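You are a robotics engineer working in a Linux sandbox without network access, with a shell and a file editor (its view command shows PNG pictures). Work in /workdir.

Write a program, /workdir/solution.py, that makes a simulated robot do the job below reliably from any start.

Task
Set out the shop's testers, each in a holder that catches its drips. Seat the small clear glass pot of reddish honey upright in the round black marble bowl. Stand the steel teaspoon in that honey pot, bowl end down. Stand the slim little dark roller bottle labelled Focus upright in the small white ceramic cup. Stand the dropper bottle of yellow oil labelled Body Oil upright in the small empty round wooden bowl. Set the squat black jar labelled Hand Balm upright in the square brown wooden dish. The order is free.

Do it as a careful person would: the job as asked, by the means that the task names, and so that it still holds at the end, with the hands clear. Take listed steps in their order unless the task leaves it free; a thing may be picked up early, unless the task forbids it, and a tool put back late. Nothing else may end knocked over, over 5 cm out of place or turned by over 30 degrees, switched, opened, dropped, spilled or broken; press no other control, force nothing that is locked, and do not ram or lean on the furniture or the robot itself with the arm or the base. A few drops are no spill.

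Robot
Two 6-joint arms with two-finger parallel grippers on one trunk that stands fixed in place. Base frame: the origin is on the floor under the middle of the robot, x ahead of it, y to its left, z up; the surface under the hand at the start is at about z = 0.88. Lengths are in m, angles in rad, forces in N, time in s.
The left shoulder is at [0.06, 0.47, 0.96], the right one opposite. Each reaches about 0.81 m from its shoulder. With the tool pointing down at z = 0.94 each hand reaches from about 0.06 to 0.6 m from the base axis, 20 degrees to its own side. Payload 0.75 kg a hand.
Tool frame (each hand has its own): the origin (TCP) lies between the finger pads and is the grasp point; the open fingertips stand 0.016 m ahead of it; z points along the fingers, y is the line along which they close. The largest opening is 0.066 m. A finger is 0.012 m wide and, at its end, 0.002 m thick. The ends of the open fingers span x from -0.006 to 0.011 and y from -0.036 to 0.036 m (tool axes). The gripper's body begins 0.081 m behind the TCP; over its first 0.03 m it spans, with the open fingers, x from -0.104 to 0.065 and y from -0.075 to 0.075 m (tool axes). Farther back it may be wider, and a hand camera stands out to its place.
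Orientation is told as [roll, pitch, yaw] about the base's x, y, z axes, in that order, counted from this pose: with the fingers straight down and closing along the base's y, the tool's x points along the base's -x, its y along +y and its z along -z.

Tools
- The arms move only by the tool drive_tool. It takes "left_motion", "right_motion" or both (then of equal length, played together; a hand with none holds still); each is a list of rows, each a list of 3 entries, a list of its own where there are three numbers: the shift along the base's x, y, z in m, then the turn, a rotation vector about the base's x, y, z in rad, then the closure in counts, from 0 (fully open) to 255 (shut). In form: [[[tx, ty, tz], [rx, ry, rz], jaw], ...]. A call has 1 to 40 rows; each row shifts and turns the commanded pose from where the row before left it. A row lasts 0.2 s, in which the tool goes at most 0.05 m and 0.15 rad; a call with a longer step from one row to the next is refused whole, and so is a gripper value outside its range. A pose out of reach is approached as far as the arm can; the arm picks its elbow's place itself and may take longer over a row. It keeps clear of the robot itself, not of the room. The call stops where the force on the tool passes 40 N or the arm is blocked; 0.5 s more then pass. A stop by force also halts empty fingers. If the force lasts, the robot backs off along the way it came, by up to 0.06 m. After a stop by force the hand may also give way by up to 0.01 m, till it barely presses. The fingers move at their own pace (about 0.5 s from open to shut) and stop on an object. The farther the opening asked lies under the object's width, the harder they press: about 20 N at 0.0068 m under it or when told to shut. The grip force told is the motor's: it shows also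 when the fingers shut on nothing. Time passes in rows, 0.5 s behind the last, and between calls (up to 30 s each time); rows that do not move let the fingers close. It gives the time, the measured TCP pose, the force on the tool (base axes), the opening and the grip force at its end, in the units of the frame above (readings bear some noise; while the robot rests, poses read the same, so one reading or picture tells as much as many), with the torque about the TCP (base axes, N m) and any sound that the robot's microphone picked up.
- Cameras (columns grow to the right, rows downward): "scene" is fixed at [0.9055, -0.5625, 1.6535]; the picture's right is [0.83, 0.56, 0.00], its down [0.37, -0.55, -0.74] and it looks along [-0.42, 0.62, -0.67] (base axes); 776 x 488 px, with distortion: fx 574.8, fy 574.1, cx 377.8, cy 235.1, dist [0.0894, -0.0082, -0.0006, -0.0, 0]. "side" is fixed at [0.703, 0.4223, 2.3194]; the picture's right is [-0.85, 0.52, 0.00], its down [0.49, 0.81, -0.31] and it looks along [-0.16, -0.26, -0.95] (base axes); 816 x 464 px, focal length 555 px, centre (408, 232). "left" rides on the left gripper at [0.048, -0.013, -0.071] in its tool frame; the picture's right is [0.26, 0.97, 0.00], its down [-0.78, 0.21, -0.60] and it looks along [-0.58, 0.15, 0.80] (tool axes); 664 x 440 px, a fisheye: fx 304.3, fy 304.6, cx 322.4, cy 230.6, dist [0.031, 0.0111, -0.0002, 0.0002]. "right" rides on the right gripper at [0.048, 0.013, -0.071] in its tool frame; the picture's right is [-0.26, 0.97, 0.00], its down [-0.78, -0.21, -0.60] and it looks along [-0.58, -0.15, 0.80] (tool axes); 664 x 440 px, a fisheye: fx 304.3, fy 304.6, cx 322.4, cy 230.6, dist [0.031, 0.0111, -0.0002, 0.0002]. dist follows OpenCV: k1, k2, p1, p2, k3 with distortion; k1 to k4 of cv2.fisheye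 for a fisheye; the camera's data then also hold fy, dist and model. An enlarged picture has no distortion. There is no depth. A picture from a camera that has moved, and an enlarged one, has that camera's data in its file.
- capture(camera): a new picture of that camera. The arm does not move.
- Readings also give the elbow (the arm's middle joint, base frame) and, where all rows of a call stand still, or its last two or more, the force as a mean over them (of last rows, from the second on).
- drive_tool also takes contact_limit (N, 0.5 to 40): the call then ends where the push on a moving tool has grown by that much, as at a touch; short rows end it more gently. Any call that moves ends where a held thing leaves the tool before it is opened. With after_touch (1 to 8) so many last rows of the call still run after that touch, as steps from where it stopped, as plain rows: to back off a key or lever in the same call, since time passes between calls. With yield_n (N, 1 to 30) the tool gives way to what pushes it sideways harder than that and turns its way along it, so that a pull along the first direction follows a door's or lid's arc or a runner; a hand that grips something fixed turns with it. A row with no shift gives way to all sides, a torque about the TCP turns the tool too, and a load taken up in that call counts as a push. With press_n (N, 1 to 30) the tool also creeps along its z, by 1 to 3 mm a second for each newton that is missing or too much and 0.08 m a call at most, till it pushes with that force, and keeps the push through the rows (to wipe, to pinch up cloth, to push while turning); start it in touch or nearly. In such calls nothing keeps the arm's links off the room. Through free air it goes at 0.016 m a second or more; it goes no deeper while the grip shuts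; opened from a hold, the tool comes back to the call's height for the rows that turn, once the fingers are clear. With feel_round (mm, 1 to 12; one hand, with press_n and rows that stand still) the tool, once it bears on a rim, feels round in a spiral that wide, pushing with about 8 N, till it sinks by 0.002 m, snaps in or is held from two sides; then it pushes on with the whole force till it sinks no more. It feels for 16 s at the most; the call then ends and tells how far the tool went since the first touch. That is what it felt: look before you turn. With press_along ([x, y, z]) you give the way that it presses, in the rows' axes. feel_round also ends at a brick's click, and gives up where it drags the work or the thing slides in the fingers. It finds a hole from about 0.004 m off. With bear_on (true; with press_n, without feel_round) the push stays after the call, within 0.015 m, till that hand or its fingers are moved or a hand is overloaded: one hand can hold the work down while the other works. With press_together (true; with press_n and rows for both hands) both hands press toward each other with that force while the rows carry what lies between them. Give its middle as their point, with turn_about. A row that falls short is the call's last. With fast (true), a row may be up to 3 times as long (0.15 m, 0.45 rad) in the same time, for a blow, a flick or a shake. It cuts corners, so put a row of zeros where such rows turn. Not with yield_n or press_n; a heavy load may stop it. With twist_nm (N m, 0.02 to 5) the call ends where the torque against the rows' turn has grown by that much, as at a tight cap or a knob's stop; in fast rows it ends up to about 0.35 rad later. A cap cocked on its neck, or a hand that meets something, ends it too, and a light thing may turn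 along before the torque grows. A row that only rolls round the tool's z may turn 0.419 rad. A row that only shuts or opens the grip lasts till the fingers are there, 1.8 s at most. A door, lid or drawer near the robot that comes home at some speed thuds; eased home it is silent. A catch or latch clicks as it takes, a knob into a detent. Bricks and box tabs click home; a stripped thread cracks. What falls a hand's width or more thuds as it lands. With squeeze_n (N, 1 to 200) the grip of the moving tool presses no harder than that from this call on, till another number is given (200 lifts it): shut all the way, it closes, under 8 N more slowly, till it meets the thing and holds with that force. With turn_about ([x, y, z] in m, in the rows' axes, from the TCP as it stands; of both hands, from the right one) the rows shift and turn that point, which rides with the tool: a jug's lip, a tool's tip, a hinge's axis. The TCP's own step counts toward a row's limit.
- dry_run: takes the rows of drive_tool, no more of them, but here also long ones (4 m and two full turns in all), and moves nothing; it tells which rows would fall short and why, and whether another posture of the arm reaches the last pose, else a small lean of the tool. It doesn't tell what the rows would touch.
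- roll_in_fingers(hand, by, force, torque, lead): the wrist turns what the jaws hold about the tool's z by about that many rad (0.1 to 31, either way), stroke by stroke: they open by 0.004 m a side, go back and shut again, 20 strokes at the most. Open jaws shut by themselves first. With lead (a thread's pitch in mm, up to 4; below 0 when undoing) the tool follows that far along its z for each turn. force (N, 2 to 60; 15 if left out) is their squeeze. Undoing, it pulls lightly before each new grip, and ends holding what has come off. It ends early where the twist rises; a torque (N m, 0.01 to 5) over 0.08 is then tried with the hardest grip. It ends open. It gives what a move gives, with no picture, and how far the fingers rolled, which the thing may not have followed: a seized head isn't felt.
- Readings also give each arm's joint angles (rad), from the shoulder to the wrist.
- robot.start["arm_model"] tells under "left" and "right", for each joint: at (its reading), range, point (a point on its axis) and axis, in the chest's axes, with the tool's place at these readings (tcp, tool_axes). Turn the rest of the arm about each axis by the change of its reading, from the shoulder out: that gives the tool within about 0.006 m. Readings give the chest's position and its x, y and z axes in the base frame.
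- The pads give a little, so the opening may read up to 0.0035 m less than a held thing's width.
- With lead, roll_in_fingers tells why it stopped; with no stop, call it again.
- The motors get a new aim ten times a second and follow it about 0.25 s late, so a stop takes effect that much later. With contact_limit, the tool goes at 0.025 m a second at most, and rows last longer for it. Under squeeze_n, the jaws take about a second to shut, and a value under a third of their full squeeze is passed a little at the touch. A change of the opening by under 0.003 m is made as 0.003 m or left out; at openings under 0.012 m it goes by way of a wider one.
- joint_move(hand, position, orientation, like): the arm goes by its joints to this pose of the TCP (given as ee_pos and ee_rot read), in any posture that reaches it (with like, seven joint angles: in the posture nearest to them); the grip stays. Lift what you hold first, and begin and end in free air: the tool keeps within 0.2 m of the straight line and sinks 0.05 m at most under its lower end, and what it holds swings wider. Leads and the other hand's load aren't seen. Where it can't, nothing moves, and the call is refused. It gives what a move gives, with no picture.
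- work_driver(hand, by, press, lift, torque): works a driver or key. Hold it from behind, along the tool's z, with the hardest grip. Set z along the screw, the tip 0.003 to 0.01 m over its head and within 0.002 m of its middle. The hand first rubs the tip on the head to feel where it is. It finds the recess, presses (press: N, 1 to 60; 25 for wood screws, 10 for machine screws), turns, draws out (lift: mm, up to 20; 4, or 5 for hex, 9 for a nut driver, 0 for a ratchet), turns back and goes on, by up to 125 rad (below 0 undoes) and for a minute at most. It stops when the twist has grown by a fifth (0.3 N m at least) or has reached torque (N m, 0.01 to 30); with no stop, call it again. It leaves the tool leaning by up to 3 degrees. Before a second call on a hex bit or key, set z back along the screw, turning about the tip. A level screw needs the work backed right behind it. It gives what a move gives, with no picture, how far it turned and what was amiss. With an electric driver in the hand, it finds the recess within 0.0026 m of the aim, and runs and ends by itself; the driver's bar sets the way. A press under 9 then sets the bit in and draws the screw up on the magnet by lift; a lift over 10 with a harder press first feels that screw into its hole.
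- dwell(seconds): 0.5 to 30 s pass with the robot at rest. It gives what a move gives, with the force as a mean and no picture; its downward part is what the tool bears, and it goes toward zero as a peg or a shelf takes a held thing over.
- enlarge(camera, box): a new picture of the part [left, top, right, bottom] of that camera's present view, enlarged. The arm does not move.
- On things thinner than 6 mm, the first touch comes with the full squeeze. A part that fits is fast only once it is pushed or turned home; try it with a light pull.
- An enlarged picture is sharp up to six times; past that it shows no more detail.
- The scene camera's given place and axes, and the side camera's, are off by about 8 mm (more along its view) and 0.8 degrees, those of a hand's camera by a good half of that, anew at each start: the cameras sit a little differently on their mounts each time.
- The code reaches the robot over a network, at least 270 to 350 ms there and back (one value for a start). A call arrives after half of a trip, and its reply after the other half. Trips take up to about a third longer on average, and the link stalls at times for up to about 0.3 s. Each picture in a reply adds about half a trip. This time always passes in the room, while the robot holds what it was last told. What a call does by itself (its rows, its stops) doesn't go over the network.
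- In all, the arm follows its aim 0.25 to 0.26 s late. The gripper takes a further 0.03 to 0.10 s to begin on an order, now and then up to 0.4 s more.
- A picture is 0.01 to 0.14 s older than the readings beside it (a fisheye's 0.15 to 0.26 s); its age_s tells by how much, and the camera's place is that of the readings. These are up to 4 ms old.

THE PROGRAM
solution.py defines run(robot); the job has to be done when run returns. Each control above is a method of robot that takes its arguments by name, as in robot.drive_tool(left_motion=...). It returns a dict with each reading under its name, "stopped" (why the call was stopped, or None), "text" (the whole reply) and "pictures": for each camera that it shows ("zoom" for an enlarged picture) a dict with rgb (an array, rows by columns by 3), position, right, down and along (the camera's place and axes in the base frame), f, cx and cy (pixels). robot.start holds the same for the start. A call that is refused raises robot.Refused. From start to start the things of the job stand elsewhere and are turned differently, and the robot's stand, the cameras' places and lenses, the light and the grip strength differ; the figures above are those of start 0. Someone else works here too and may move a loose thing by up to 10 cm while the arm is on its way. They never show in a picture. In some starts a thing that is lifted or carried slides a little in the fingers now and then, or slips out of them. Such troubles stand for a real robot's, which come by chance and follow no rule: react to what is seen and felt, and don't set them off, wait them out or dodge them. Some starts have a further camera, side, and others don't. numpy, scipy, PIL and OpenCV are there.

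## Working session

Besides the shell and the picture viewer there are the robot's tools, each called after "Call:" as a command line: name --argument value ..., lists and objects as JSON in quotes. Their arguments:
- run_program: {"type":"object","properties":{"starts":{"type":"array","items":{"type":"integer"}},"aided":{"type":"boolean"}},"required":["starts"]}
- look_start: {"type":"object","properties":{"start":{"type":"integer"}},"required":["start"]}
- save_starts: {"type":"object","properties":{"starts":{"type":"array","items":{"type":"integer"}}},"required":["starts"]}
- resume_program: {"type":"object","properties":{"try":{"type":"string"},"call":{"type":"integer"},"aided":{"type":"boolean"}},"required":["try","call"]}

Start 0 reads:
t: 0.0
left_ee_pos: [0.2592, 0.1306, 1.1248]
left_ee_rot: [0.009, 0.005, -0.002]
left_force: [0.5, -0.1, -0.1]
left_ft_torque: [0.06, -0.01, -0.01]
left_opening: 0.066
left_finger_force: 0.2
left_joint angles: [1.04, 0.157, 0.0, 1.152, 0.0, 1.843, 1.038]
left_elbow: [0.1139, 0.3792, 1.247]
right_ee_pos: [0.2649, -0.1183, 1.1176]
right_ee_rot: [-0.011, 0.005, 0.002]
right_force: [0.8, 0.5, 0.8]
right_ft_torque: [0.06, -0.03, -0.01]
right_opening: 0.066
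right_finger_force: 0.1
right_joint angles: [1.044, 0.204, 0.0, 1.112, 0.0, 1.838, 1.04]
right_elbow: [0.1199, -0.367, 1.2421]
chest position: [0.0001, -0.0, 0.9601]
chest axes: [[1.0, -0.0002, 0.0], [0.0002, 1.0, 0.0], [0.0, 0.0, 1.0]]
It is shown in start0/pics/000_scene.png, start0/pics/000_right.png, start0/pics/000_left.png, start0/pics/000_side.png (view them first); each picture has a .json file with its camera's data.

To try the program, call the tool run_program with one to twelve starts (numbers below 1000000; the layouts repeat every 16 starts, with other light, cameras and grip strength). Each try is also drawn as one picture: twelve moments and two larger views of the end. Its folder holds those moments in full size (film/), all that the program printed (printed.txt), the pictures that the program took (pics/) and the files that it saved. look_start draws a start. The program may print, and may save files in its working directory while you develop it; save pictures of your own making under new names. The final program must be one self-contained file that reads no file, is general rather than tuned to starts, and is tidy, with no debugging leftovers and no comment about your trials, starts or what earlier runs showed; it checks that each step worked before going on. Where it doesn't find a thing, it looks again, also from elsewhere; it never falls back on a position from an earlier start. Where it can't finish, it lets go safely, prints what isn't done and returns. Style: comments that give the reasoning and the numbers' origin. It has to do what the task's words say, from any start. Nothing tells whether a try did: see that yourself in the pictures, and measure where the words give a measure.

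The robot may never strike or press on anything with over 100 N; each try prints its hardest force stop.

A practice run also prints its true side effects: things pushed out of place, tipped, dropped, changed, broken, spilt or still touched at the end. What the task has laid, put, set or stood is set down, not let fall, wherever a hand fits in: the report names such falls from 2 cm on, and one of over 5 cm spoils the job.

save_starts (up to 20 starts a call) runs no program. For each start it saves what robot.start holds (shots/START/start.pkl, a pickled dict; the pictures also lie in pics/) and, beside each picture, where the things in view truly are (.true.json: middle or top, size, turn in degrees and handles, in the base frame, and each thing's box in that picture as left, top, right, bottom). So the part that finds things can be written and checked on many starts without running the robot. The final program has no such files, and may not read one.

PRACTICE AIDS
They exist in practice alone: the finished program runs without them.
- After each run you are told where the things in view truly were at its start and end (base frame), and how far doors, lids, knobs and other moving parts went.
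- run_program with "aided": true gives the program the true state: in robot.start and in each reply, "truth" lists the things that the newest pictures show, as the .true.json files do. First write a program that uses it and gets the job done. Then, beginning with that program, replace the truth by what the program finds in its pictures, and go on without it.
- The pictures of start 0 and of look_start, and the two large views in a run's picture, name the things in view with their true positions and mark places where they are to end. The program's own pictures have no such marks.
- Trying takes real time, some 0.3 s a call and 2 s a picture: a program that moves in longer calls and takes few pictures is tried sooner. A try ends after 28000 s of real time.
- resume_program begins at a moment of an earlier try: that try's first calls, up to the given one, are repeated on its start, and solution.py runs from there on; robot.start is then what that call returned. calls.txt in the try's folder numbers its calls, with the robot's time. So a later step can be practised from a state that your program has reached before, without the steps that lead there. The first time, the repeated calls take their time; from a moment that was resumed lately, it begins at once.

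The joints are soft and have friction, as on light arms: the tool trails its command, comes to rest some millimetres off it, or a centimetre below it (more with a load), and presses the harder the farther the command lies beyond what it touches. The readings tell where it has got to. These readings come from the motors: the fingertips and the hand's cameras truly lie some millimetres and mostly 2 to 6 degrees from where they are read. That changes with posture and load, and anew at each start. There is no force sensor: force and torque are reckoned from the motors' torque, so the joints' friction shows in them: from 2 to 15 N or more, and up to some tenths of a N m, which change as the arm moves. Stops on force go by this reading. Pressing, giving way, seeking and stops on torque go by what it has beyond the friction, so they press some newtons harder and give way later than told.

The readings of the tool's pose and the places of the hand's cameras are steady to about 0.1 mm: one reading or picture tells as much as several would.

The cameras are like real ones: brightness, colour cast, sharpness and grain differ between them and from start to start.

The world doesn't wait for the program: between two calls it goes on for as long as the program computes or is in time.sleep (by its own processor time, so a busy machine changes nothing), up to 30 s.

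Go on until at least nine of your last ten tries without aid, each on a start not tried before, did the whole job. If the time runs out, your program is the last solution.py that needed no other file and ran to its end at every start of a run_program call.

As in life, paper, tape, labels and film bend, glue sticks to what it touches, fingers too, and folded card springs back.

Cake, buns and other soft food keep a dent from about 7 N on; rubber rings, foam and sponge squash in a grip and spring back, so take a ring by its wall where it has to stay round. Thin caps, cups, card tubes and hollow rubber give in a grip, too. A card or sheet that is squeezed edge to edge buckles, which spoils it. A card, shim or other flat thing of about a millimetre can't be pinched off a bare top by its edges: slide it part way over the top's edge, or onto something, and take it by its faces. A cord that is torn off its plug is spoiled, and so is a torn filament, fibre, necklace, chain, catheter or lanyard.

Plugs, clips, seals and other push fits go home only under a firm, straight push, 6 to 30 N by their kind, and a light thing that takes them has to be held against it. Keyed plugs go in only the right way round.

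```bash
cd /workdir; ls -laR . | head -50; cat start0/pics/*.json; nproc; free -g; python3 -V; pip list 2>/dev/null
```

```text
.:
total 16
drwxr-xr-x  4 agent agent 4096 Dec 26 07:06 .
drwxr-xr-x 22 root  root  4096 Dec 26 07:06 ..
drwxr-xr-x  2 agent agent 4096 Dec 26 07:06 pics
drwxr-xr-x  3 agent agent 4096 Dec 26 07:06 start0

./pics:
total 8
drwxr-xr-x 2 agent agent 4096 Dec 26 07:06 .
drwxr-xr-x 4 agent agent 4096 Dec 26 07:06 ..

./start0:
total 12
drwxr-xr-x 3 agent agent 4096 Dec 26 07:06 .
drwxr-xr-x 4 agent agent 4096 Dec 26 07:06 ..
drwxr-xr-x 2 agent agent 4096 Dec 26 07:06 pics

./start0/pics:
total 2164
drwxr-xr-x 2 agent agent   4096 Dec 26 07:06 .
drwxr-xr-x 3 agent agent   4096 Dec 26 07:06 ..
-rw-r--r-- 1 agent agent    272 Jan  1  1970 000_left.json
-rw-r--r-- 1 agent agent 454044 Jan  1  1970 000_left.png
-rw-r--r-- 1 agent agent    276 Jan  1  1970 000_right.json
-rw-r--r-- 1 agent agent 455009 Jan  1  1970 000_right.png
-rw-r--r-- 1 agent agent    272 Jan  1  1970 000_scene.json
-rw-r--r-- 1 agent agent 681623 Jan  1  1970 000_scene.png
-rw-r--r-- 1 agent agent    196 Jan  1  1970 000_side.json
-rw-r--r-- 1 agent agent 591309 Jan  1  1970 000_side.png
{"position": [0.2121, 0.1171, 1.1957], "right": [-0.2532, 0.9674, 0.0095], "down": [0.7789, 0.198, 0.5951], "along": [0.5738, 0.1581, -0.8036], "f": 304.3, "cx": 322.4, "cy": 230.6, "fy": 304.6, "dist": [0.031, 0.0111, -0.0002, 0.0002], "model": "fisheye", "age_s": 0.219}{"position": [0.2169, -0.1054, 1.1878], "right": [0.2559, 0.9666, -0.0115], "down": [0.7788, -0.1991, 0.5949], "along": [0.5728, -0.1612, -0.8038], "f": 304.3, "cx": 322.4, "cy": 230.6, "fy": 304.6, "dist": [0.031, 0.0111, -0.0002, 0.0002], "model": "fisheye", "age_s": 0.203}{"position": [0.9055, -0.5625, 1.6535], "right": [0.8285,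 0.56, 0.0], "down": [0.3749, -0.5546, -0.7428], "along": [-0.416, 0.6154, -0.6695], "f": 574.8, "cx": 377.8, "cy": 235.1, "fy": 574.1, "dist": [0.0894, -0.0082, -0.0006, -0.0, 0], "model": "radial", "age_s": 0.038}{"position": [0.703, 0.4223, 2.3194], "right": [-0.8544, 0.5196, 0.0], "down": [0.4942, 0.8126, -0.3091], "along": [-0.1606, -0.2641, -0.951], "f": 555.0, "cx": 408.0, "cy": 232.0, "age_s": 0.025}2
               total        used        free      shared  buff/cache   available
Mem:               3           0           3           0           0           3
Swap:              0           0           0
Python 3.13.15
```

View /workdir/start0/pics/000_scene.png

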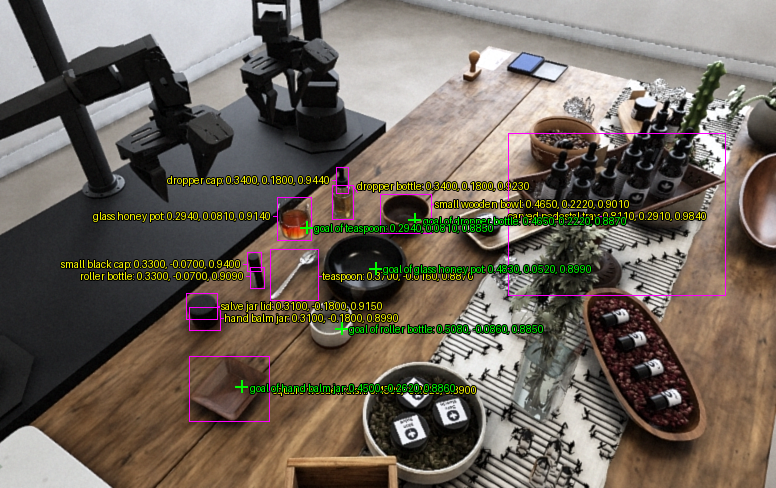

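View /workdir/start0/pics/000_right.png

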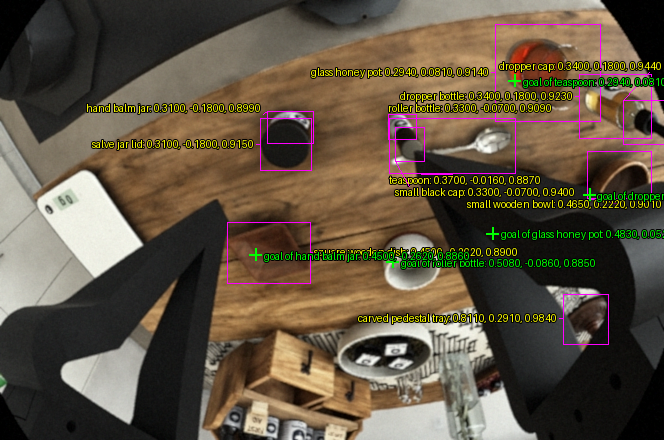

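View /workdir/start0/pics/000_left.png

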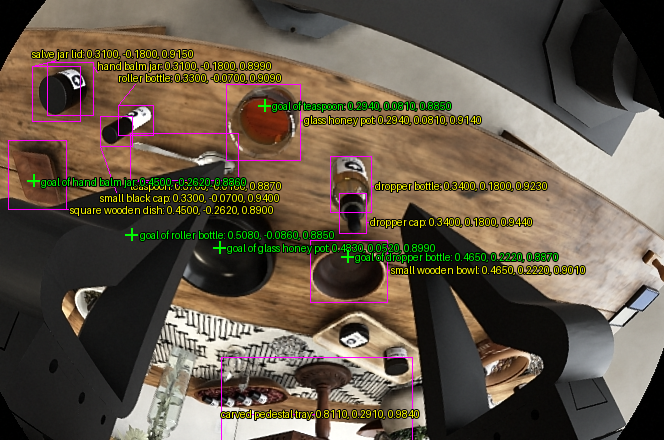

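View /workdir/start0/pics/000_side.png

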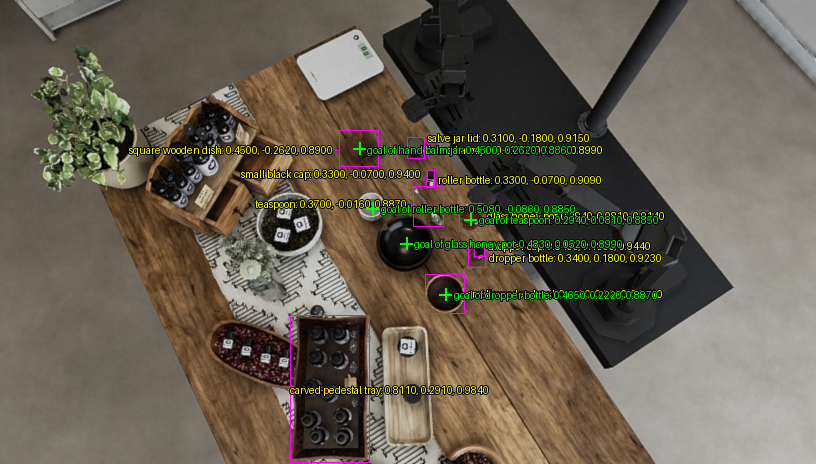

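Call:
save_starts --starts '[0,1,2,3,4,5,6,7,8,9,10,11,12,13,14,15]'

```text
shots/0: start.pkl, pics/000_scene.true.json, pics/000_right.true.json, pics/000_left.true.json, pics/000_side.true.json
shots/1: start.pkl, pics/000_scene.true.json, pics/000_right.true.json, pics/000_left.true.json, pics/000_side.true.json
shots/2: start.pkl, pics/000_scene.true.json, pics/000_right.true.json, pics/000_left.true.json, pics/000_side.true.json
shots/3: start.pkl, pics/000_scene.true.json, pics/000_right.true.json, pics/000_left.true.json, pics/000_side.true.json
shots/4: start.pkl, pics/000_scene.true.json, pics/000_right.true.json, pics/000_left.true.json, pics/000_side.true.json
shots/5: start.pkl, pics/000_scene.true.json, pics/000_right.true.json, pics/000_left.true.json, pics/000_side.true.json
shots/6: start.pkl, pics/000_scene.true.json, pics/000_right.true.json, pics/000_left.true.json, pics/000_side.true.json
shots/7: start.pkl, pics/000_scene.true.json, pics/000_right.true.json, pics/000_left.true.json, pics/000_side.true.json
shots/8: start.pkl, pics/000_scene.true.json, pics/000_right.true.json, pics/000_left.true.json, pics/000_side.true.json
shots/9: start.pkl, pics/000_scene.true.json, pics/000_right.true.json, pics/000_left.true.json, pics/000_side.true.json
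shots/10: start.pkl, pics/000_scene.true.json, pics/000_right.true.json, pics/000_left.true.json, pics/000_side.true.json
shots/11: start.pkl, pics/000_scene.true.json, pics/000_right.true.json, pics/000_left.true.json, pics/000_side.true.json
shots/12: start.pkl, pics/000_scene.true.json, pics/000_right.true.json, pics/000_left.true.json, pics/000_side.true.json
shots/13: start.pkl, pics/000_scene.true.json, pics/000_right.true.json, pics/000_left.true.json, pics/000_side.true.json
shots/14: start.pkl, pics/000_scene.true.json, pics/000_right.true.json, pics/000_left.true.json, pics/000_side.true.json
shots/15: start.pkl, pics/000_scene.true.json, pics/000_right.true.json, pics/000_left.true.json, pics/000_side.true.json
```

```bash
cd /workdir; python3 -c "
import numpy, scipy, cv2, PIL; print(numpy.__version__, scipy.__version__, cv2.__version__, PIL.__version__)
import pkgutil; print([m.name for m in pkgutil.iter_modules() if 'site' in str(m.module_finder) or 'dist' in str(m.module_finder)])"; which gcc g++ cc; df -h .
```

```text
2.3.5 1.16.1 4.12.0 12.3.0
['OpenGL', 'PIL', 'absl', 'etils', 'fsspec', 'glfw', 'importlib_resources', 'mujoco', 'numpy', 'scipy', 'typing_extensions', 'zipp']
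Filesystem      Size  Used Avail Use% Mounted on
/dev/vda        252G  1.5G   80G   2% /which: no gcc in (/usr/local/sbin:/usr/local/bin:/usr/sbin:/usr/bin:/sbin:/bin)
which: no g++ in (/usr/local/sbin:/usr/local/bin:/usr/sbin:/usr/bin:/sbin:/bin)
which: no cc in (/usr/local/sbin:/usr/local/bin:/usr/sbin:/usr/bin:/sbin:/bin)
```

```bash
cd /workdir; ls -la shots/0 shots/0/pics; cat shots/0/pics/000_scene.true.json; echo; python3 -c "
import pickle, numpy as np
s=pickle.load(open('shots/0/start.pkl','rb'))
for k,v in s.items():
    if k=='pictures':
        for c,p in v.items(): print(c,{a:(b if a!='rgb' else b.shape) for a,b in p.items()})
    else: print(k,repr(v))
"
```

```text
shots/0:
total 3948
drwxr-xr-x  3 agent agent    4096 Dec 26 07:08 .
drwxr-xr-x 18 agent agent    4096 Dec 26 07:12 ..
drwxr-xr-x  2 agent agent    4096 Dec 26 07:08 pics
-rw-r--r--  1 agent agent 4030206 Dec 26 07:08 start.pkl

shots/0/pics:
total 2124
drwxr-xr-x 2 agent agent   4096 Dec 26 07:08 .
drwxr-xr-x 3 agent agent   4096 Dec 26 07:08 ..
-rw-r--r-- 1 agent agent    272 Jan  1  1970 000_left.json
-rw-r--r-- 1 agent agent 436019 Jan  1  1970 000_left.png
-rw-r--r-- 1 agent agent   2430 Jan  1  1970 000_left.true.json
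-rw-r--r-- 1 agent agent    276 Jan  1  1970 000_right.json
-rw-r--r-- 1 agent agent 446618 Jan  1  1970 000_right.png
-rw-r--r-- 1 agent agent   2438 Jan  1  1970 000_right.true.json
-rw-r--r-- 1 agent agent    272 Jan  1  1970 000_scene.json
-rw-r--r-- 1 agent agent 659180 Jan  1  1970 000_scene.png
-rw-r--r-- 1 agent agent   2440 Jan  1  1970 000_scene.true.json
-rw-r--r-- 1 agent agent    196 Jan  1  1970 000_side.json
-rw-r--r-- 1 agent agent 583746 Jan  1  1970 000_side.png
-rw-r--r-- 1 agent agent   2440 Jan  1  1970 000_side.true.json
{"time_s": 0.0, "things": [{"name": "glass honey pot", "centre": [0.294, 0.081, 0.914], "size": [0.062, 0.059, 0.067], "yaw": 113.0, "tilt": 0, "foot_top_z": [0.88, 0.947], "box": [277, 197, 311, 240]}, {"name": "black marble bowl", "top": [0.483, 0.052, 0.899], "size": [0.067, 0.067], "yaw": -2.0}, {"name": "roller bottle", "centre": [0.33, -0.07, 0.909], "size": [0.02, 0.02, 0.058], "yaw": -90.0, "tilt": 0, "foot_top_z": [0.88, 0.938], "box": [250, 267, 264, 288]}, {"name": "cup", "top": [0.508, -0.086, 0.885], "size": [0.047, 0.047], "yaw": 55.0}, {"name": "dropper bottle", "centre": [0.34, 0.18, 0.923], "size": [0.041, 0.041, 0.087], "yaw": -90.0, "tilt": 0, "foot_top_z": [0.88, 0.967], "box": [332, 185, 353, 219]}, {"name": "small bowl", "top": [0.465, 0.222, 0.887], "size": [0.046, 0.046], "yaw": -2.0}, {"name": "hand balm jar", "centre": [0.31, -0.18, 0.899], "size": [0.046, 0.045, 0.038], "yaw": -90.0, "tilt": 0, "foot_top_z": [0.88, 0.918], "box": [189, 307, 220, 330]}, {"name": "square wooden dish", "top": [0.45, -0.262, 0.886], "size": [0.043, 0.043], "yaw": 95.0}, {"name": "teaspoon", "centre": [0.37, -0.016, 0.887], "size": [0.14, 0.029, 0.014], "yaw": 92.0, "tilt": 0, "foot_top_z": [0.88, 0.894], "handles": [[0.371, -0.035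, 0.887]], "box": [270, 249, 318, 300]}, {"name": "honey pot", "top": [0.294, 0.081, 0.885], "size": [0.038, 0.038], "yaw": 113.0}, {"name": "carved pedestal tray", "centre": [0.811, 0.291, 0.984], "size": [0.299, 0.159, 0.206], "yaw": -120.0, "tilt": 0, "foot_top_z": [0.881, 1.086], "box": [508, 133, 725, 295]}, {"name": "small black cap", "centre": [0.33, -0.07, 0.94], "size": [0.019, 0.019, 0.027], "yaw": -90.0, "tilt": 0, "foot_top_z": [0.926, 0.953], "box": [247, 252, 261, 271]}, {"name": "dropper cap", "centre": [0.34, 0.18, 0.944], "size": [0.025, 0.025, 0.107], "yaw": -90.0, "tilt": 0, "foot_top_z": [0.891, 0.998], "box": [336, 167, 348, 193]}, {"name": "salve jar lid", "centre": [0.31, -0.18, 0.915], "size": [0.048, 0.048, 0.012], "yaw": -90.0, "tilt": 0, "foot_top_z": [0.909, 0.921], "box": [186, 293, 217, 319]}, {"name": "small wooden bowl", "centre": [0.465, 0.222, 0.901], "size": [0.1, 0.098, 0.041], "yaw": -2.0, "tilt": 0, "foot_top_z": [0.88, 0.921], "box": [380, 194, 431, 233]}, {"name": "square wooden dish", "centre": [0.45, -0.262, 0.89], "size": [0.081, 0.081, 0.02], "yaw": 95.0, "tilt": 0, "foot_top_z": [0.88, 0.9], "box": [189, 356, 269, 421]}]}
stopped None
text 't: 0.0\nleft_ee_pos: [0.2592, 0.1306, 1.1248]\nleft_ee_rot: [0.009, 0.005, -0.002]\nleft_force: [0.5, -0.1, -0.1]\nleft_ft_torque: [0.06, -0.01, -0.01]\nleft_opening: 0.066\nleft_finger_force: 0.2\nleft_joint angles: [1.04, 0.157, 0.0, 1.152, 0.0, 1.843, 1.038]\nleft_elbow: [0.1139, 0.3792, 1.247]\nright_ee_pos: [0.2649, -0.1183, 1.1176]\nright_ee_rot: [-0.011, 0.005, 0.002]\nright_force: [0.8, 0.5, 0.8]\nright_ft_torque: [0.06, -0.03, -0.01]\nright_opening: 0.066\nright_finger_force: 0.1\nright_joint angles: [1.044, 0.204, 0.0, 1.112, 0.0, 1.838, 1.04]\nright_elbow: [0.1199, -0.367, 1.2421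]\nchest position: [0.0001, -0.0, 0.9601]\nchest axes: [[1.0, -0.0002, 0.0], [0.0002, 1.0, 0.0], [0.0, 0.0, 1.0]]'
t 0.0
left_ee_pos [0.2592, 0.1306, 1.1248]
left_ee_rot [0.009, 0.005, -0.002]
left_force [0.5, -0.1, -0.1]
left_ft_torque [0.06, -0.01, -0.01]
left_opening 0.066
left_finger_force 0.2
left_joint angles [1.04, 0.157, 0.0, 1.152, 0.0, 1.843, 1.038]
left_elbow [0.1139, 0.3792, 1.247]
right_ee_pos [0.2649, -0.1183, 1.1176]
right_ee_rot [-0.011, 0.005, 0.002]
right_force [0.8, 0.5, 0.8]
right_ft_torque [0.06, -0.03, -0.01]
right_opening 0.066
right_finger_force 0.1
right_joint angles [1.044, 0.204, 0.0, 1.112, 0.0, 1.838, 1.04]
right_elbow [0.1199, -0.367, 1.2421]
chest position [0.0001, -0.0, 0.9601]
chest axes [[1.0, -0.0002, 0.0], [0.0002, 1.0, 0.0], [0.0, 0.0, 1.0]]
scene {'position': array([ 0.9055, -0.5625,  1.6535]), 'right': array([0.8285, 0.56  , 0.    ]), 'down': array([ 0.3749, -0.5546, -0.7428]), 'along': array([-0.416 ,  0.6154, -0.6695]), 'f': 574.8, 'cx': 377.8, 'cy': 235.1, 'fy': 574.1, 'dist': array([ 0.0894, -0.0082, -0.0006, -0.    ,  0.    ]), 'model': 'radial', 'age_s': 0.038, 'rgb': (488, 776, 3)}
right {'position': array([ 0.2169, -0.1054,  1.1878]), 'right': array([ 0.2559,  0.9666, -0.0115]), 'down': array([ 0.7788, -0.1991,  0.5949]), 'along': array([ 0.5728, -0.1612, -0.8038]), 'f': 304.3, 'cx': 322.4, 'cy': 230.6, 'fy': 304.6, 'dist': array([ 0.031 ,  0.0111, -0.0002,  0.0002]), 'model': 'fisheye', 'age_s': 0.203, 'rgb': (440, 664, 3)}
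left {'position': array([0.2121, 0.1171, 1.1957]), 'right': array([-0.2532,  0.9674,  0.0095]), 'down': array([0.7789, 0.198 , 0.5951]), 'along': array([ 0.5738,  0.1581, -0.8036]), 'f': 304.3, 'cx': 322.4, 'cy': 230.6, 'fy': 304.6, 'dist': array([ 0.031 ,  0.0111, -0.0002,  0.0002]), 'model': 'fisheye', 'age_s': 0.219, 'rgb': (440, 664, 3)}
side {'position': array([0.703 , 0.4223, 2.3194]), 'right': array([-0.8544,  0.5196,  0.    ]), 'down': array([ 0.4942,  0.8126, -0.3091]), 'along': array([-0.1606, -0.2641, -0.951 ]), 'f': 555.0, 'cx': 408.0, 'cy': 232.0, 'age_s': 0.025, 'rgb': (464, 816, 3)}
arm_model {'left': {'at': [1.04022, 0.1576, 0.0, 1.15174, 0.0, 1.84307, 1.03812], 'range': [[-3.05433, 3.05433], [-1.81514, 1.22173], [0.0, 0.0], [0.03491, 3.10669], [-3.05433, 3.05433], [-1.8326, 2.19911], [-3.05433, 3.05433]], 'point': [[0.06, 0.47, -0.0481], [0.06, 0.47, 0.0], [0.06, 0.47, 0.0], [0.1136, 0.3787, 0.2869], [0.2113, 0.212, 0.3387], [0.2602, 0.1287, 0.3645], [0.2596, 0.1297, 0.2598]], 'axis': [[0.0, 0.0, -1.0], [0.8625, 0.506, 0.0], [0.0, 0.0, 0.0], [0.8625, 0.506, 0.0], [-0.4888, 0.8332, -0.2586], [0.8625, 0.506, 0.0001], [0.0054, -0.0094, 0.9999]], 'slides': [False, False, False, False, False, False, False], 'tcp': [0.2592, 0.1306, 0.1648], 'tool_axes': [[-1.0, 0.0013, 0.0046], [0.0013, 1.0, 0.0094], [-0.0046, 0.0094, -0.9999]]}, 'right': {'at': [1.04336, 0.20385, 0.0, 1.11265, 0.00017, 1.83696, 1.04091], 'range': [[-3.05433, 3.05433], [-1.81514, 1.22173], [0.0, 0.0], [0.03491, 3.10669], [-3.05433, 3.05433], [-1.8326, 2.19911], [-3.05433, 3.05433]], 'point': [[0.06, -0.47, -0.048], [0.06, -0.47, 0.0], [0.06, -0.47, 0.0], [0.1199, -0.3671, 0.2817], [0.2173, -0.1999, 0.3321], [0.266, -0.1163, 0.3573], [0.2654, -0.1173, 0.2525]], 'axis': [[0.0, 0.0, 1.0], [-0.8641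, 0.5033, 0.0], [0.0, 0.0, 0.0], [-0.8641, 0.5033, 0.0], [0.4871, 0.8363, 0.2517], [-0.8641, 0.5033, 0.0001], [-0.006, -0.0101, -0.9999]], 'slides': [False, False, False, False, False, False, False], 'tcp': [0.2649, -0.1183, 0.1575], 'tool_axes': [[-1.0, -0.0016, 0.0052], [-0.0017, 0.9999, -0.0101], [-0.0052, -0.0101, -0.9999]]}}
```

```bash
cd /workdir; cat > summ.py <<'E'
import json,glob,pickle,sys
import numpy as np
for s in range(16):
    T={}
    for f in glob.glob(f'shots/{s}/pics/*.true.json'):
        for t in json.load(open(f))['things']:
            T[(t['name'],'top' in t)]=t
    st=pickle.load(open(f'shots/{s}/start.pkl','rb'))
    print('==',s,list(st['pictures']),st['left_ee_pos'],st['right_ee_pos'],st['chest position'],st['pictures']['scene']['position'],st['pictures']['scene']['f'],st['pictures']['scene']['rgb'].shape,st['pictures']['left']['f'])
    for k,t in sorted(T.items()):
        if k[0] in('small black cap','dropper cap','salve jar lid','honey pot'): continue
        print('   ',k[0].ljust(22),t.get('centre',t.get('top')),t['size'],t['yaw'],t.get('foot_top_z',''),t.get('handles',''))
E
python3 summ.py
```

```text
== 0 ['scene', 'right', 'left', 'side'] [0.2592, 0.1306, 1.1248] [0.2649, -0.1183, 1.1176] [0.0001, -0.0, 0.9601] [ 0.9055 -0.5625  1.6535] 574.8 (488, 776, 3) 304.3
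    black marble bowl      [0.483, 0.052, 0.899] [0.067, 0.067] -2.0  
    carved pedestal tray   [0.811, 0.291, 0.984] [0.299, 0.159, 0.206] -120.0 [0.881, 1.086] 
    cup                    [0.508, -0.086, 0.885] [0.047, 0.047] 55.0  
    dropper bottle         [0.34, 0.18, 0.923] [0.041, 0.041, 0.087] -90.0 [0.88, 0.967] 
    glass honey pot        [0.294, 0.081, 0.914] [0.062, 0.059, 0.067] 113.0 [0.88, 0.947] 
    hand balm jar          [0.31, -0.18, 0.899] [0.046, 0.045, 0.038] -90.0 [0.88, 0.918] 
    roller bottle          [0.33, -0.07, 0.909] [0.02, 0.02, 0.058] -90.0 [0.88, 0.938] 
    small bowl             [0.465, 0.222, 0.887] [0.046, 0.046] -2.0  
    small wooden bowl      [0.465, 0.222, 0.901] [0.1, 0.098, 0.041] -2.0 [0.88, 0.921] 
    square wooden dish     [0.45, -0.262, 0.89] [0.081, 0.081, 0.02] 95.0 [0.88, 0.9] 
    square wooden dish     [0.45, -0.262, 0.886] [0.043, 0.043] 95.0  
    teaspoon               [0.37, -0.016, 0.887] [0.14, 0.029, 0.014] 92.0 [0.88, 0.894] [[0.371, -0.035, 0.887]]
== 1 ['scene', 'right', 'left', 'side'] [0.2646, 0.1201, 1.0893] [0.2839, -0.0599, 1.089] [-0.0, 0.0002, 0.9602] [0.3876 0.7558 1.7862] 658.3 (488, 776, 3) 304.3
    black marble bowl      [0.612, 0.137, 0.899] [0.067, 0.067] -161.0  
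    carved pedestal tray   [0.911, 0.341, 0.984] [0.299, 0.159, 0.206] -120.0 [0.881, 1.086] 
    cup                    [0.574, -0.057, 0.885] [0.047, 0.047] 36.0  
    dropper bottle         [0.44, 0.23, 0.923] [0.041, 0.041, 0.087] -90.0 [0.88, 0.967] 
    glass honey pot        [0.413, 0.142, 0.914] [0.062, 0.059, 0.067] 8.0 [0.88, 0.947] 
    hand balm jar          [0.41, -0.13, 0.899] [0.046, 0.045, 0.038] -90.0 [0.88, 0.918] 
    roller bottle          [0.43, -0.02, 0.909] [0.02, 0.02, 0.058] -90.0 [0.88, 0.938] 
    small bowl             [0.56, 0.323, 0.887] [0.046, 0.046] -18.0  
    square wooden dish     [0.424, -0.221, 0.89] [0.081, 0.081, 0.02] -29.0 [0.88, 0.9] 
    square wooden dish     [0.424, -0.221, 0.886] [0.043, 0.043] -29.0  
    teaspoon               [0.367, -0.01, 0.887] [0.14, 0.029, 0.014] -87.0 [0.88, 0.894] [[0.366, 0.009, 0.887]]
    white ceramic cup      [0.574, -0.057, 0.9] [0.07, 0.07, 0.04] 36.0 [0.88, 0.92] 
== 2 ['scene', 'right', 'left', 'side'] [0.2836, 0.0629, 1.0879] [0.3165, -0.1596, 1.0893] [-0.0, 0.0002, 0.9601] [ 0.8211 -0.6047  1.7103] 586.3 (488, 776, 3) 304.3
    black marble bowl      [0.476, 0.011, 0.902] [0.146, 0.146, 0.045] -99.0 [0.88, 0.925] 
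    black marble bowl      [0.476, 0.011, 0.899] [0.067, 0.067] -99.0  
    carved pedestal tray   [0.811, 0.241, 0.984] [0.299, 0.159, 0.206] -120.0 [0.881, 1.086] 
    cup                    [0.449, -0.163, 0.885] [0.047, 0.047] 17.0  
    dropper bottle         [0.34, 0.13, 0.923] [0.041, 0.041, 0.087] -90.0 [0.88, 0.967] 
    glass honey pot        [0.317, 0.05, 0.914] [0.062, 0.059, 0.067] -112.0 [0.88, 0.947] 
    hand balm jar          [0.31, -0.23, 0.899] [0.046, 0.045, 0.038] -90.0 [0.88, 0.918] 
    roller bottle          [0.33, -0.12, 0.909] [0.02, 0.02, 0.058] -90.0 [0.88, 0.938] 
    small bowl             [0.444, 0.217, 0.887] [0.046, 0.046] 35.0  
    square wooden dish     [0.373, -0.374, 0.886] [0.043, 0.043] -91.0  
    teaspoon               [0.306, -0.065, 0.887] [0.14, 0.029, 0.014] 177.0 [0.88, 0.894] [[0.325, -0.066, 0.887]]
    white ceramic cup      [0.449, -0.163, 0.9] [0.07, 0.07, 0.04] 17.0 [0.88, 0.92] 
== 3 ['scene', 'right', 'left', 'side'] [0.2844, 0.0576, 1.088] [0.3433, -0.2392, 1.0899] [-0.0002, -0.0001, 0.9601] [ 1.0918 -0.1273  1.8031] 476.8 (488, 776, 3) 304.3
    black marble bowl      [0.512, -0.008, 0.899] [0.067, 0.067] -10.0  
    carved pedestal tray   [0.811, 0.191, 0.984] [0.299, 0.159, 0.206] -120.0 [0.881, 1.086] 
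    cup                    [0.455, -0.22, 0.885] [0.047, 0.047] 152.0  
    dropper bottle         [0.34, 0.08, 0.923] [0.041, 0.041, 0.087] -90.0 [0.88, 0.967] 
    glass honey pot        [0.334, -0.022, 0.914] [0.062, 0.059, 0.067] 86.0 [0.88, 0.947] 
    hand balm jar          [0.31, -0.28, 0.899] [0.046, 0.045, 0.038] -90.0 [0.88, 0.918] 
    roller bottle          [0.33, -0.17, 0.909] [0.02, 0.02, 0.058] -90.0 [0.88, 0.938] 
    small bowl             [0.429, 0.17, 0.887] [0.046, 0.046] -83.0  
    square wooden dish     [0.482, -0.333, 0.89] [0.081, 0.081, 0.02] -104.0 [0.88, 0.9] 
    square wooden dish     [0.482, -0.333, 0.886] [0.043, 0.043] -104.0  
    teaspoon               [0.316, -0.111, 0.887] [0.14, 0.029, 0.014] 161.0 [0.88, 0.894] [[0.334, -0.117, 0.887]]
    white ceramic cup      [0.455, -0.22, 0.9] [0.07, 0.07, 0.04] 152.0 [0.88, 0.92] 
== 4 ['scene', 'right', 'left', 'side'] [0.2722, 0.1005, 1.1133] [0.3427, -0.24, 1.0904] [-0.0001, -0.0, 0.9601] [0.7352 0.8192 1.5203] 614.3 (488, 776, 3) 304.3
    black marble bowl      [0.512, 0.056, 0.899] [0.067, 0.067] 69.0  
    carved pedestal tray   [0.811, 0.241, 0.984] [0.299, 0.159, 0.206] -120.0 [0.881, 1.086] 
    cup                    [0.417, -0.146, 0.885] [0.047, 0.047] 96.0  
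    dropper bottle         [0.34, 0.13, 0.923] [0.041, 0.041, 0.087] -90.0 [0.88, 0.967] 
    glass honey pot        [0.364, 0.015, 0.914] [0.062, 0.059, 0.067] 52.0 [0.88, 0.947] 
    hand balm jar          [0.31, -0.23, 0.899] [0.046, 0.045, 0.038] -90.0 [0.88, 0.918] 
    roller bottle          [0.33, -0.12, 0.909] [0.02, 0.02, 0.058] -90.0 [0.88, 0.938] 
    small bowl             [0.385, 0.236, 0.887] [0.046, 0.046] -34.0  
    square wooden dish     [0.468, -0.35, 0.89] [0.081, 0.081, 0.02] -11.0 [0.88, 0.9] 
    square wooden dish     [0.468, -0.35, 0.886] [0.043, 0.043] -11.0  
    teaspoon               [0.271, -0.04, 0.887] [0.14, 0.029, 0.014] -108.0 [0.88, 0.894] [[0.277, -0.022, 0.887]]
    white ceramic cup      [0.417, -0.146, 0.9] [0.07, 0.07, 0.04] 96.0 [0.88, 0.92] 
== 5 ['scene', 'right', 'left', 'side'] [0.2717, 0.1018, 1.0893] [0.2696, -0.1068, 1.1261] [-0.0001, 0.0001, 0.9599] [0.9185 0.7719 1.5726] 664.3 (488, 776, 3) 304.3
    black marble bowl      [0.493, 0.047, 0.902] [0.146, 0.146, 0.045] 43.0 [0.88, 0.925] 
    black marble bowl      [0.493, 0.047, 0.899] [0.067, 0.067] 43.0  
    carved pedestal tray   [0.811, 0.241, 0.984] [0.299, 0.159, 0.206] -120.0 [0.881, 1.086] 
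    cup                    [0.464, -0.153, 0.885] [0.047, 0.047] 8.0  
    dropper bottle         [0.34, 0.13, 0.923] [0.041, 0.041, 0.087] -90.0 [0.88, 0.967] 
    glass honey pot        [0.337, 0.05, 0.914] [0.062, 0.059, 0.067] -22.0 [0.88, 0.947] 
    hand balm jar          [0.31, -0.23, 0.899] [0.046, 0.045, 0.038] -90.0 [0.88, 0.918] 
    roller bottle          [0.33, -0.12, 0.909] [0.02, 0.02, 0.058] -90.0 [0.88, 0.938] 
    small bowl             [0.378, 0.251, 0.887] [0.046, 0.046] 22.0  
    small wooden bowl      [0.378, 0.251, 0.901] [0.1, 0.098, 0.041] 22.0 [0.88, 0.921] 
    square wooden dish     [0.428, -0.275, 0.886] [0.043, 0.043] -55.0  
    teaspoon               [0.261, -0.023, 0.887] [0.14, 0.029, 0.014] 96.0 [0.88, 0.894] [[0.263, -0.042, 0.887]]
== 6 ['scene', 'right', 'left', 'side'] [0.2747, 0.094, 1.089] [0.3445, -0.2376, 1.0899] [0.0, 0.0001, 0.9598] [ 1.2392 -0.8813  2.3106] 664.3 (488, 776, 3) 304.3
    black marble bowl      [0.513, 0.009, 0.899] [0.067, 0.067] 165.0  
    carved pedestal tray   [0.811, 0.241, 0.984] [0.299, 0.159, 0.206] -120.0 [0.881, 1.086] 
    cup                    [0.439, -0.158, 0.885] [0.047, 0.047] -6.0  
    dropper bottle         [0.34, 0.13, 0.923] [0.041, 0.041, 0.087] -90.0 [0.88, 0.967] 
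    glass honey pot        [0.362, 0.04, 0.914] [0.062, 0.059, 0.067] -134.0 [0.88, 0.947] 
    hand balm jar          [0.31, -0.23, 0.899] [0.046, 0.045, 0.038] -90.0 [0.88, 0.918] 
    roller bottle          [0.33, -0.12, 0.909] [0.02, 0.02, 0.058] -90.0 [0.88, 0.938] 
    small bowl             [0.429, 0.263, 0.887] [0.046, 0.046] -58.0  
    square wooden dish     [0.398, -0.392, 0.89] [0.081, 0.081, 0.02] -97.0 [0.88, 0.9] 
    square wooden dish     [0.398, -0.392, 0.886] [0.043, 0.043] -97.0  
    teaspoon               [0.269, 0.018, 0.887] [0.14, 0.029, 0.014] -92.0 [0.88, 0.894] [[0.27, 0.037, 0.887]]
    white ceramic cup      [0.439, -0.158, 0.9] [0.07, 0.07, 0.04] -6.0 [0.88, 0.92] 
== 7 ['scene', 'right', 'left', 'side'] [0.2694, 0.1075, 1.0883] [0.3143, -0.1629, 1.0896] [0.0, 0.0, 0.9599] [0.9607 1.042  1.8339] 664.3 (488, 776, 3) 304.3
    black marble bowl      [0.499, 0.064, 0.899] [0.067, 0.067] 100.0  
    carved pedestal tray   [0.811, 0.241, 0.984] [0.299, 0.159, 0.206] -120.0 [0.881, 1.086] 
    cup                    [0.469, -0.127, 0.885] [0.047, 0.047] -179.0  
    dropper bottle         [0.34, 0.13, 0.923] [0.041, 0.041, 0.087] -90.0 [0.88, 0.967] 
    glass honey pot        [0.359, 0.029, 0.914] [0.062, 0.059, 0.067] 50.0 [0.88, 0.947] 
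    hand balm jar          [0.31, -0.23, 0.899] [0.046, 0.045, 0.038] -90.0 [0.88, 0.918] 
    roller bottle          [0.33, -0.12, 0.909] [0.02, 0.02, 0.058] -90.0 [0.88, 0.938] 
    small bowl             [0.412, 0.272, 0.887] [0.046, 0.046] -153.0  
    square wooden dish     [0.469, -0.258, 0.89] [0.081, 0.081, 0.02] 143.0 [0.88, 0.9] 
    square wooden dish     [0.469, -0.258, 0.886] [0.043, 0.043] 143.0  
    teaspoon               [0.278, -0.048, 0.887] [0.14, 0.029, 0.014] 80.0 [0.88, 0.894] [[0.275, -0.067, 0.887]]
    white ceramic cup      [0.469, -0.127, 0.9] [0.07, 0.07, 0.04] -179.0 [0.88, 0.92] 
== 8 ['scene', 'right', 'left', 'side'] [0.2658, 0.1162, 1.089] [0.3112, -0.1696, 1.0896] [-0.0001, -0.0, 0.96] [ 0.9624 -0.8142  1.9092] 664.3 (488, 776, 3) 304.3
    black marble bowl      [0.5, 0.05, 0.899] [0.067, 0.067] -90.0  
    carved pedestal tray   [0.811, 0.291, 0.984] [0.299, 0.159, 0.206] -120.0 [0.881, 1.086] 
    cup                    [0.484, -0.084, 0.885] [0.047, 0.047] -117.0  
    dropper bottle         [0.34, 0.18, 0.923] [0.041, 0.041, 0.087] -90.0 [0.88, 0.967] 
    glass honey pot        [0.379, -0.002, 0.914] [0.062, 0.059, 0.067] -94.0 [0.88, 0.947] 
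    hand balm jar          [0.31, -0.18, 0.899] [0.046, 0.045, 0.038] -90.0 [0.88, 0.918] 
    roller bottle          [0.33, -0.07, 0.909] [0.02, 0.02, 0.058] -90.0 [0.88, 0.938] 
    small bowl             [0.445, 0.208, 0.887] [0.046, 0.046] -152.0  
    small wooden bowl      [0.445, 0.208, 0.901] [0.1, 0.098, 0.041] -152.0 [0.88, 0.921] 
    square wooden dish     [0.513, -0.215, 0.886] [0.043, 0.043] 147.0  
    teaspoon               [0.28, 0.017, 0.887] [0.14, 0.029, 0.014] 86.0 [0.88, 0.894] [[0.279, -0.002, 0.887]]
    white ceramic cup      [0.484, -0.084, 0.9] [0.07, 0.07, 0.04] -117.0 [0.88, 0.92] 
== 9 ['scene', 'right', 'left', 'side'] [0.2777, 0.0837, 1.0878] [0.3081, -0.1752, 1.1127] [0.0002, 0.0001, 0.9601] [ 0.8737 -0.5807  1.6749] 609.4 (488, 776, 3) 304.3
    black marble bowl      [0.463, 0.053, 0.902] [0.146, 0.146, 0.045] 89.0 [0.88, 0.925] 
    black marble bowl      [0.463, 0.053, 0.899] [0.067, 0.067] 89.0  
    carved pedestal tray   [0.811, 0.291, 0.984] [0.299, 0.159, 0.206] -120.0 [0.881, 1.086] 
    cup                    [0.408, -0.108, 0.885] [0.047, 0.047] -143.0  
    dropper bottle         [0.34, 0.18, 0.923] [0.041, 0.041, 0.087] -90.0 [0.88, 0.967] 
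    glass honey pot        [0.339, 0.085, 0.914] [0.062, 0.059, 0.067] 72.0 [0.88, 0.947] 
    hand balm jar          [0.31, -0.18, 0.899] [0.046, 0.045, 0.038] -90.0 [0.88, 0.918] 
    roller bottle          [0.33, -0.07, 0.909] [0.02, 0.02, 0.058] -90.0 [0.88, 0.938] 
    small bowl             [0.451, 0.208, 0.887] [0.046, 0.046] -75.0  
    square wooden dish     [0.412, -0.314, 0.886] [0.043, 0.043] 104.0  
    teaspoon               [0.305, 0.007, 0.887] [0.14, 0.029, 0.014] 0.0 [0.88, 0.894] [[0.286, 0.007, 0.887]]
    white ceramic cup      [0.408, -0.108, 0.9] [0.07, 0.07, 0.04] -143.0 [0.88, 0.92] 
== 10 ['scene', 'right', 'left', 'side'] [0.262, 0.1257, 1.1195] [0.2726, -0.0997, 1.0893] [0.0001, 0.0001, 0.9599] [ 0.5491 -0.6584  1.6853] 607.8 (488, 776, 3) 304.3
    black marble bowl      [0.491, 0.031, 0.899] [0.067, 0.067] -18.0  
    carved pedestal tray   [0.811, 0.291, 0.984] [0.299, 0.159, 0.206] -120.0 [0.881, 1.086] 
    cup                    [0.468, -0.115, 0.885] [0.047, 0.047] -2.0  
    dropper bottle         [0.34, 0.18, 0.923] [0.041, 0.041, 0.087] -90.0 [0.88, 0.967] 
    glass honey pot        [0.306, 0.104, 0.914] [0.062, 0.059, 0.067] 21.0 [0.88, 0.947] 
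    hand balm jar          [0.31, -0.18, 0.899] [0.046, 0.045, 0.038] -90.0 [0.88, 0.918] 
    roller bottle          [0.33, -0.07, 0.909] [0.02, 0.02, 0.058] -90.0 [0.88, 0.938] 
    small bowl             [0.442, 0.242, 0.887] [0.046, 0.046] -125.0  
    small wooden bowl      [0.442, 0.242, 0.901] [0.1, 0.098, 0.041] -125.0 [0.88, 0.921] 
    square wooden dish     [0.473, -0.261, 0.886] [0.043, 0.043] 175.0  
    teaspoon               [0.268, -0.041, 0.887] [0.14, 0.029, 0.014] 70.0 [0.88, 0.894] [[0.262, -0.059, 0.887]]
    white ceramic cup      [0.468, -0.115, 0.9] [0.07, 0.07, 0.04] -2.0 [0.88, 0.92] 
== 11 ['scene', 'right', 'left', 'side'] [0.285, 0.0554, 1.0891] [0.2979, -0.1921, 1.09] [0.0, 0.0, 0.9599] [ 0.6669 -0.5578  1.8302] 587.9 (488, 776, 3) 304.3
    black marble bowl      [0.55, -0.05, 0.899] [0.067, 0.067] -90.0  
    carved pedestal tray   [0.861, 0.191, 0.984] [0.299, 0.159, 0.206] -120.0 [0.881, 1.086] 
    cup                    [0.475, -0.177, 0.885] [0.047, 0.047] -8.0  
    dropper bottle         [0.39, 0.08, 0.923] [0.041, 0.041, 0.087] -90.0 [0.88, 0.967] 
    glass honey pot        [0.358, 0.005, 0.914] [0.062, 0.059, 0.067] -68.0 [0.88, 0.947] 
    hand balm jar          [0.36, -0.28, 0.899] [0.046, 0.045, 0.038] -90.0 [0.88, 0.918] 
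    roller bottle          [0.38, -0.17, 0.909] [0.02, 0.02, 0.058] -90.0 [0.88, 0.938] 
    small bowl             [0.476, 0.212, 0.887] [0.046, 0.046] 40.0  
    square wooden dish     [0.471, -0.327, 0.89] [0.081, 0.081, 0.02] 116.0 [0.88, 0.9] 
    square wooden dish     [0.471, -0.327, 0.886] [0.043, 0.043] 116.0  
    teaspoon               [0.392, -0.084, 0.887] [0.14, 0.029, 0.014] -4.0 [0.88, 0.894] [[0.373, -0.083, 0.887]]
    white ceramic cup      [0.475, -0.177, 0.9] [0.07, 0.07, 0.04] -8.0 [0.88, 0.92] 
== 12 ['scene', 'right', 'left', 'side'] [0.2753, 0.0926, 1.0892] [0.299, -0.1905, 1.0897] [-0.0, -0.0002, 0.9598] [ 0.872  -0.5745  1.7361] 612.8 (488, 776, 3) 304.3
    black marble bowl      [0.544, 0.034, 0.902] [0.146, 0.146, 0.045] 160.0 [0.88, 0.925] 
    black marble bowl      [0.544, 0.034, 0.899] [0.067, 0.067] 160.0  
    carved pedestal tray   [0.861, 0.241, 0.984] [0.299, 0.159, 0.206] -120.0 [0.881, 1.086] 
    cup                    [0.566, -0.128, 0.885] [0.047, 0.047] -180.0  
    dropper bottle         [0.39, 0.13, 0.923] [0.041, 0.041, 0.087] -90.0 [0.88, 0.967] 
    glass honey pot        [0.373, 0.049, 0.914] [0.062, 0.059, 0.067] 64.0 [0.88, 0.947] 
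    hand balm jar          [0.36, -0.23, 0.899] [0.046, 0.045, 0.038] -90.0 [0.88, 0.918] 
    roller bottle          [0.38, -0.12, 0.909] [0.02, 0.02, 0.058] -90.0 [0.88, 0.938] 
    small bowl             [0.504, 0.289, 0.887] [0.046, 0.046] -139.0  
    square wooden dish     [0.56, -0.291, 0.886] [0.043, 0.043] -91.0  
    teaspoon               [0.318, -0.082, 0.887] [0.14, 0.029, 0.014] -72.0 [0.88, 0.894] [[0.312, -0.064, 0.887]]
    white ceramic cup      [0.566, -0.128, 0.9] [0.07, 0.07, 0.04] -180.0 [0.88, 0.92] 
== 13 ['scene', 'right', 'left', 'side'] [0.2823, 0.0687, 1.0882] [0.3084, -0.1739, 1.0894] [-0.0001, -0.0001, 0.9602] [ 0.9095 -0.3614  1.8389] 624.9 (488, 776, 3) 304.3
    black marble bowl      [0.5, 0.0, 0.899] [0.067, 0.067] -90.0  
    carved pedestal tray   [0.811, 0.241, 0.984] [0.299, 0.159, 0.206] -120.0 [0.881, 1.086] 
    cup                    [0.504, -0.145, 0.885] [0.047, 0.047] 82.0  
    dropper bottle         [0.34, 0.13, 0.923] [0.041, 0.041, 0.087] -90.0 [0.88, 0.967] 
    glass honey pot        [0.318, 0.041, 0.914] [0.062, 0.059, 0.067] 1.0 [0.88, 0.947] 
    hand balm jar          [0.31, -0.23, 0.899] [0.046, 0.045, 0.038] -90.0 [0.88, 0.918] 
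    roller bottle          [0.33, -0.12, 0.909] [0.02, 0.02, 0.058] -90.0 [0.88, 0.938] 
    small bowl             [0.436, 0.263, 0.887] [0.046, 0.046] 77.0  
    square wooden dish     [0.463, -0.284, 0.89] [0.081, 0.081, 0.02] 107.0 [0.88, 0.9] 
    square wooden dish     [0.463, -0.284, 0.886] [0.043, 0.043] 107.0  
    teaspoon               [0.283, -0.104, 0.887] [0.14, 0.029, 0.014] -93.0 [0.88, 0.894] [[0.284, -0.085, 0.887]]
    white ceramic cup      [0.504, -0.145, 0.9] [0.07, 0.07, 0.04] 82.0 [0.88, 0.92] 
== 14 ['scene', 'right', 'left', 'side'] [0.2871, 0.0414, 1.0872] [0.3453, -0.2362, 1.0903] [-0.0001, 0.0001, 0.9599] [ 0.7997 -0.6471  1.6655] 623.5 (488, 776, 3) 304.3
    black marble bowl      [0.493, 0.007, 0.899] [0.067, 0.067] 95.0  
    carved pedestal tray   [0.811, 0.241, 0.984] [0.299, 0.159, 0.206] -120.0 [0.881, 1.086] 
    cup                    [0.405, -0.153, 0.885] [0.047, 0.047] -38.0  
    dropper bottle         [0.34, 0.13, 0.923] [0.041, 0.041, 0.087] -90.0 [0.88, 0.967] 
    glass honey pot        [0.36, -0.036, 0.914] [0.062, 0.059, 0.067] 90.0 [0.88, 0.947] 
    hand balm jar          [0.31, -0.23, 0.899] [0.046, 0.045, 0.038] -90.0 [0.88, 0.918] 
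    roller bottle          [0.33, -0.12, 0.909] [0.02, 0.02, 0.058] -90.0 [0.88, 0.938] 
    small bowl             [0.468, 0.225, 0.887] [0.046, 0.046] 3.0  
    square wooden dish     [0.317, -0.332, 0.89] [0.081, 0.081, 0.02] -129.0 [0.88, 0.9] 
    square wooden dish     [0.317, -0.332, 0.886] [0.043, 0.043] -129.0  
    teaspoon               [0.268, -0.064, 0.887] [0.14, 0.029, 0.014] -100.0 [0.88, 0.894] [[0.271, -0.045, 0.887]]
    white ceramic cup      [0.405, -0.153, 0.9] [0.07, 0.07, 0.04] -38.0 [0.88, 0.92] 
== 15 ['scene', 'right', 'left', 'side'] [0.2879, 0.0387, 1.088] [0.3154, -0.2753, 1.0911] [0.0001, -0.0001, 0.9599] [ 0.8181 -0.7974  1.5217] 564.2 (488, 776, 3) 304.3
    black marble bowl      [0.557, -0.068, 0.899] [0.067, 0.067] -83.0  
    carved pedestal tray   [0.861, 0.191, 0.984] [0.299, 0.159, 0.206] -120.0 [0.881, 1.086] 
    cup                    [0.465, -0.218, 0.885] [0.047, 0.047] -5.0  
    dropper bottle         [0.39, 0.08, 0.923] [0.041, 0.041, 0.087] -90.0 [0.88, 0.967] 
    glass honey pot        [0.343, -0.001, 0.914] [0.062, 0.059, 0.067] -123.0 [0.88, 0.947] 
    hand balm jar          [0.36, -0.28, 0.899] [0.046, 0.045, 0.038] -90.0 [0.88, 0.918] 
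    roller bottle          [0.38, -0.17, 0.909] [0.02, 0.02, 0.058] -90.0 [0.88, 0.938] 
    small bowl             [0.514, 0.135, 0.887] [0.046, 0.046] 124.0  
    square wooden dish     [0.418, -0.426, 0.89] [0.081, 0.081, 0.02] -159.0 [0.88, 0.9] 
    square wooden dish     [0.418, -0.426, 0.886] [0.043, 0.043] -159.0  
    teaspoon               [0.36, -0.116, 0.887] [0.14, 0.029, 0.014] -166.0 [0.88, 0.894] [[0.379, -0.111, 0.887]]
    white ceramic cup      [0.465, -0.218, 0.9] [0.07, 0.07, 0.04] -5.0 [0.88, 0.92] 
```

```bash
cd /workdir; mkdir -p v; python3 -c "
import cv2,numpy as np
for k in range(2):
    ims=[cv2.resize(cv2.imread(f'shots/{s}/pics/000_scene.png'),(776,488)) for s in range(8*k,8*k+8)]
    cv2.imwrite(f'v/scenes{k}.jpg',np.vstack([np.hstack(ims[i:i+2]) for i in range(0,8,2)]))
"
```

```text
(no output)
```

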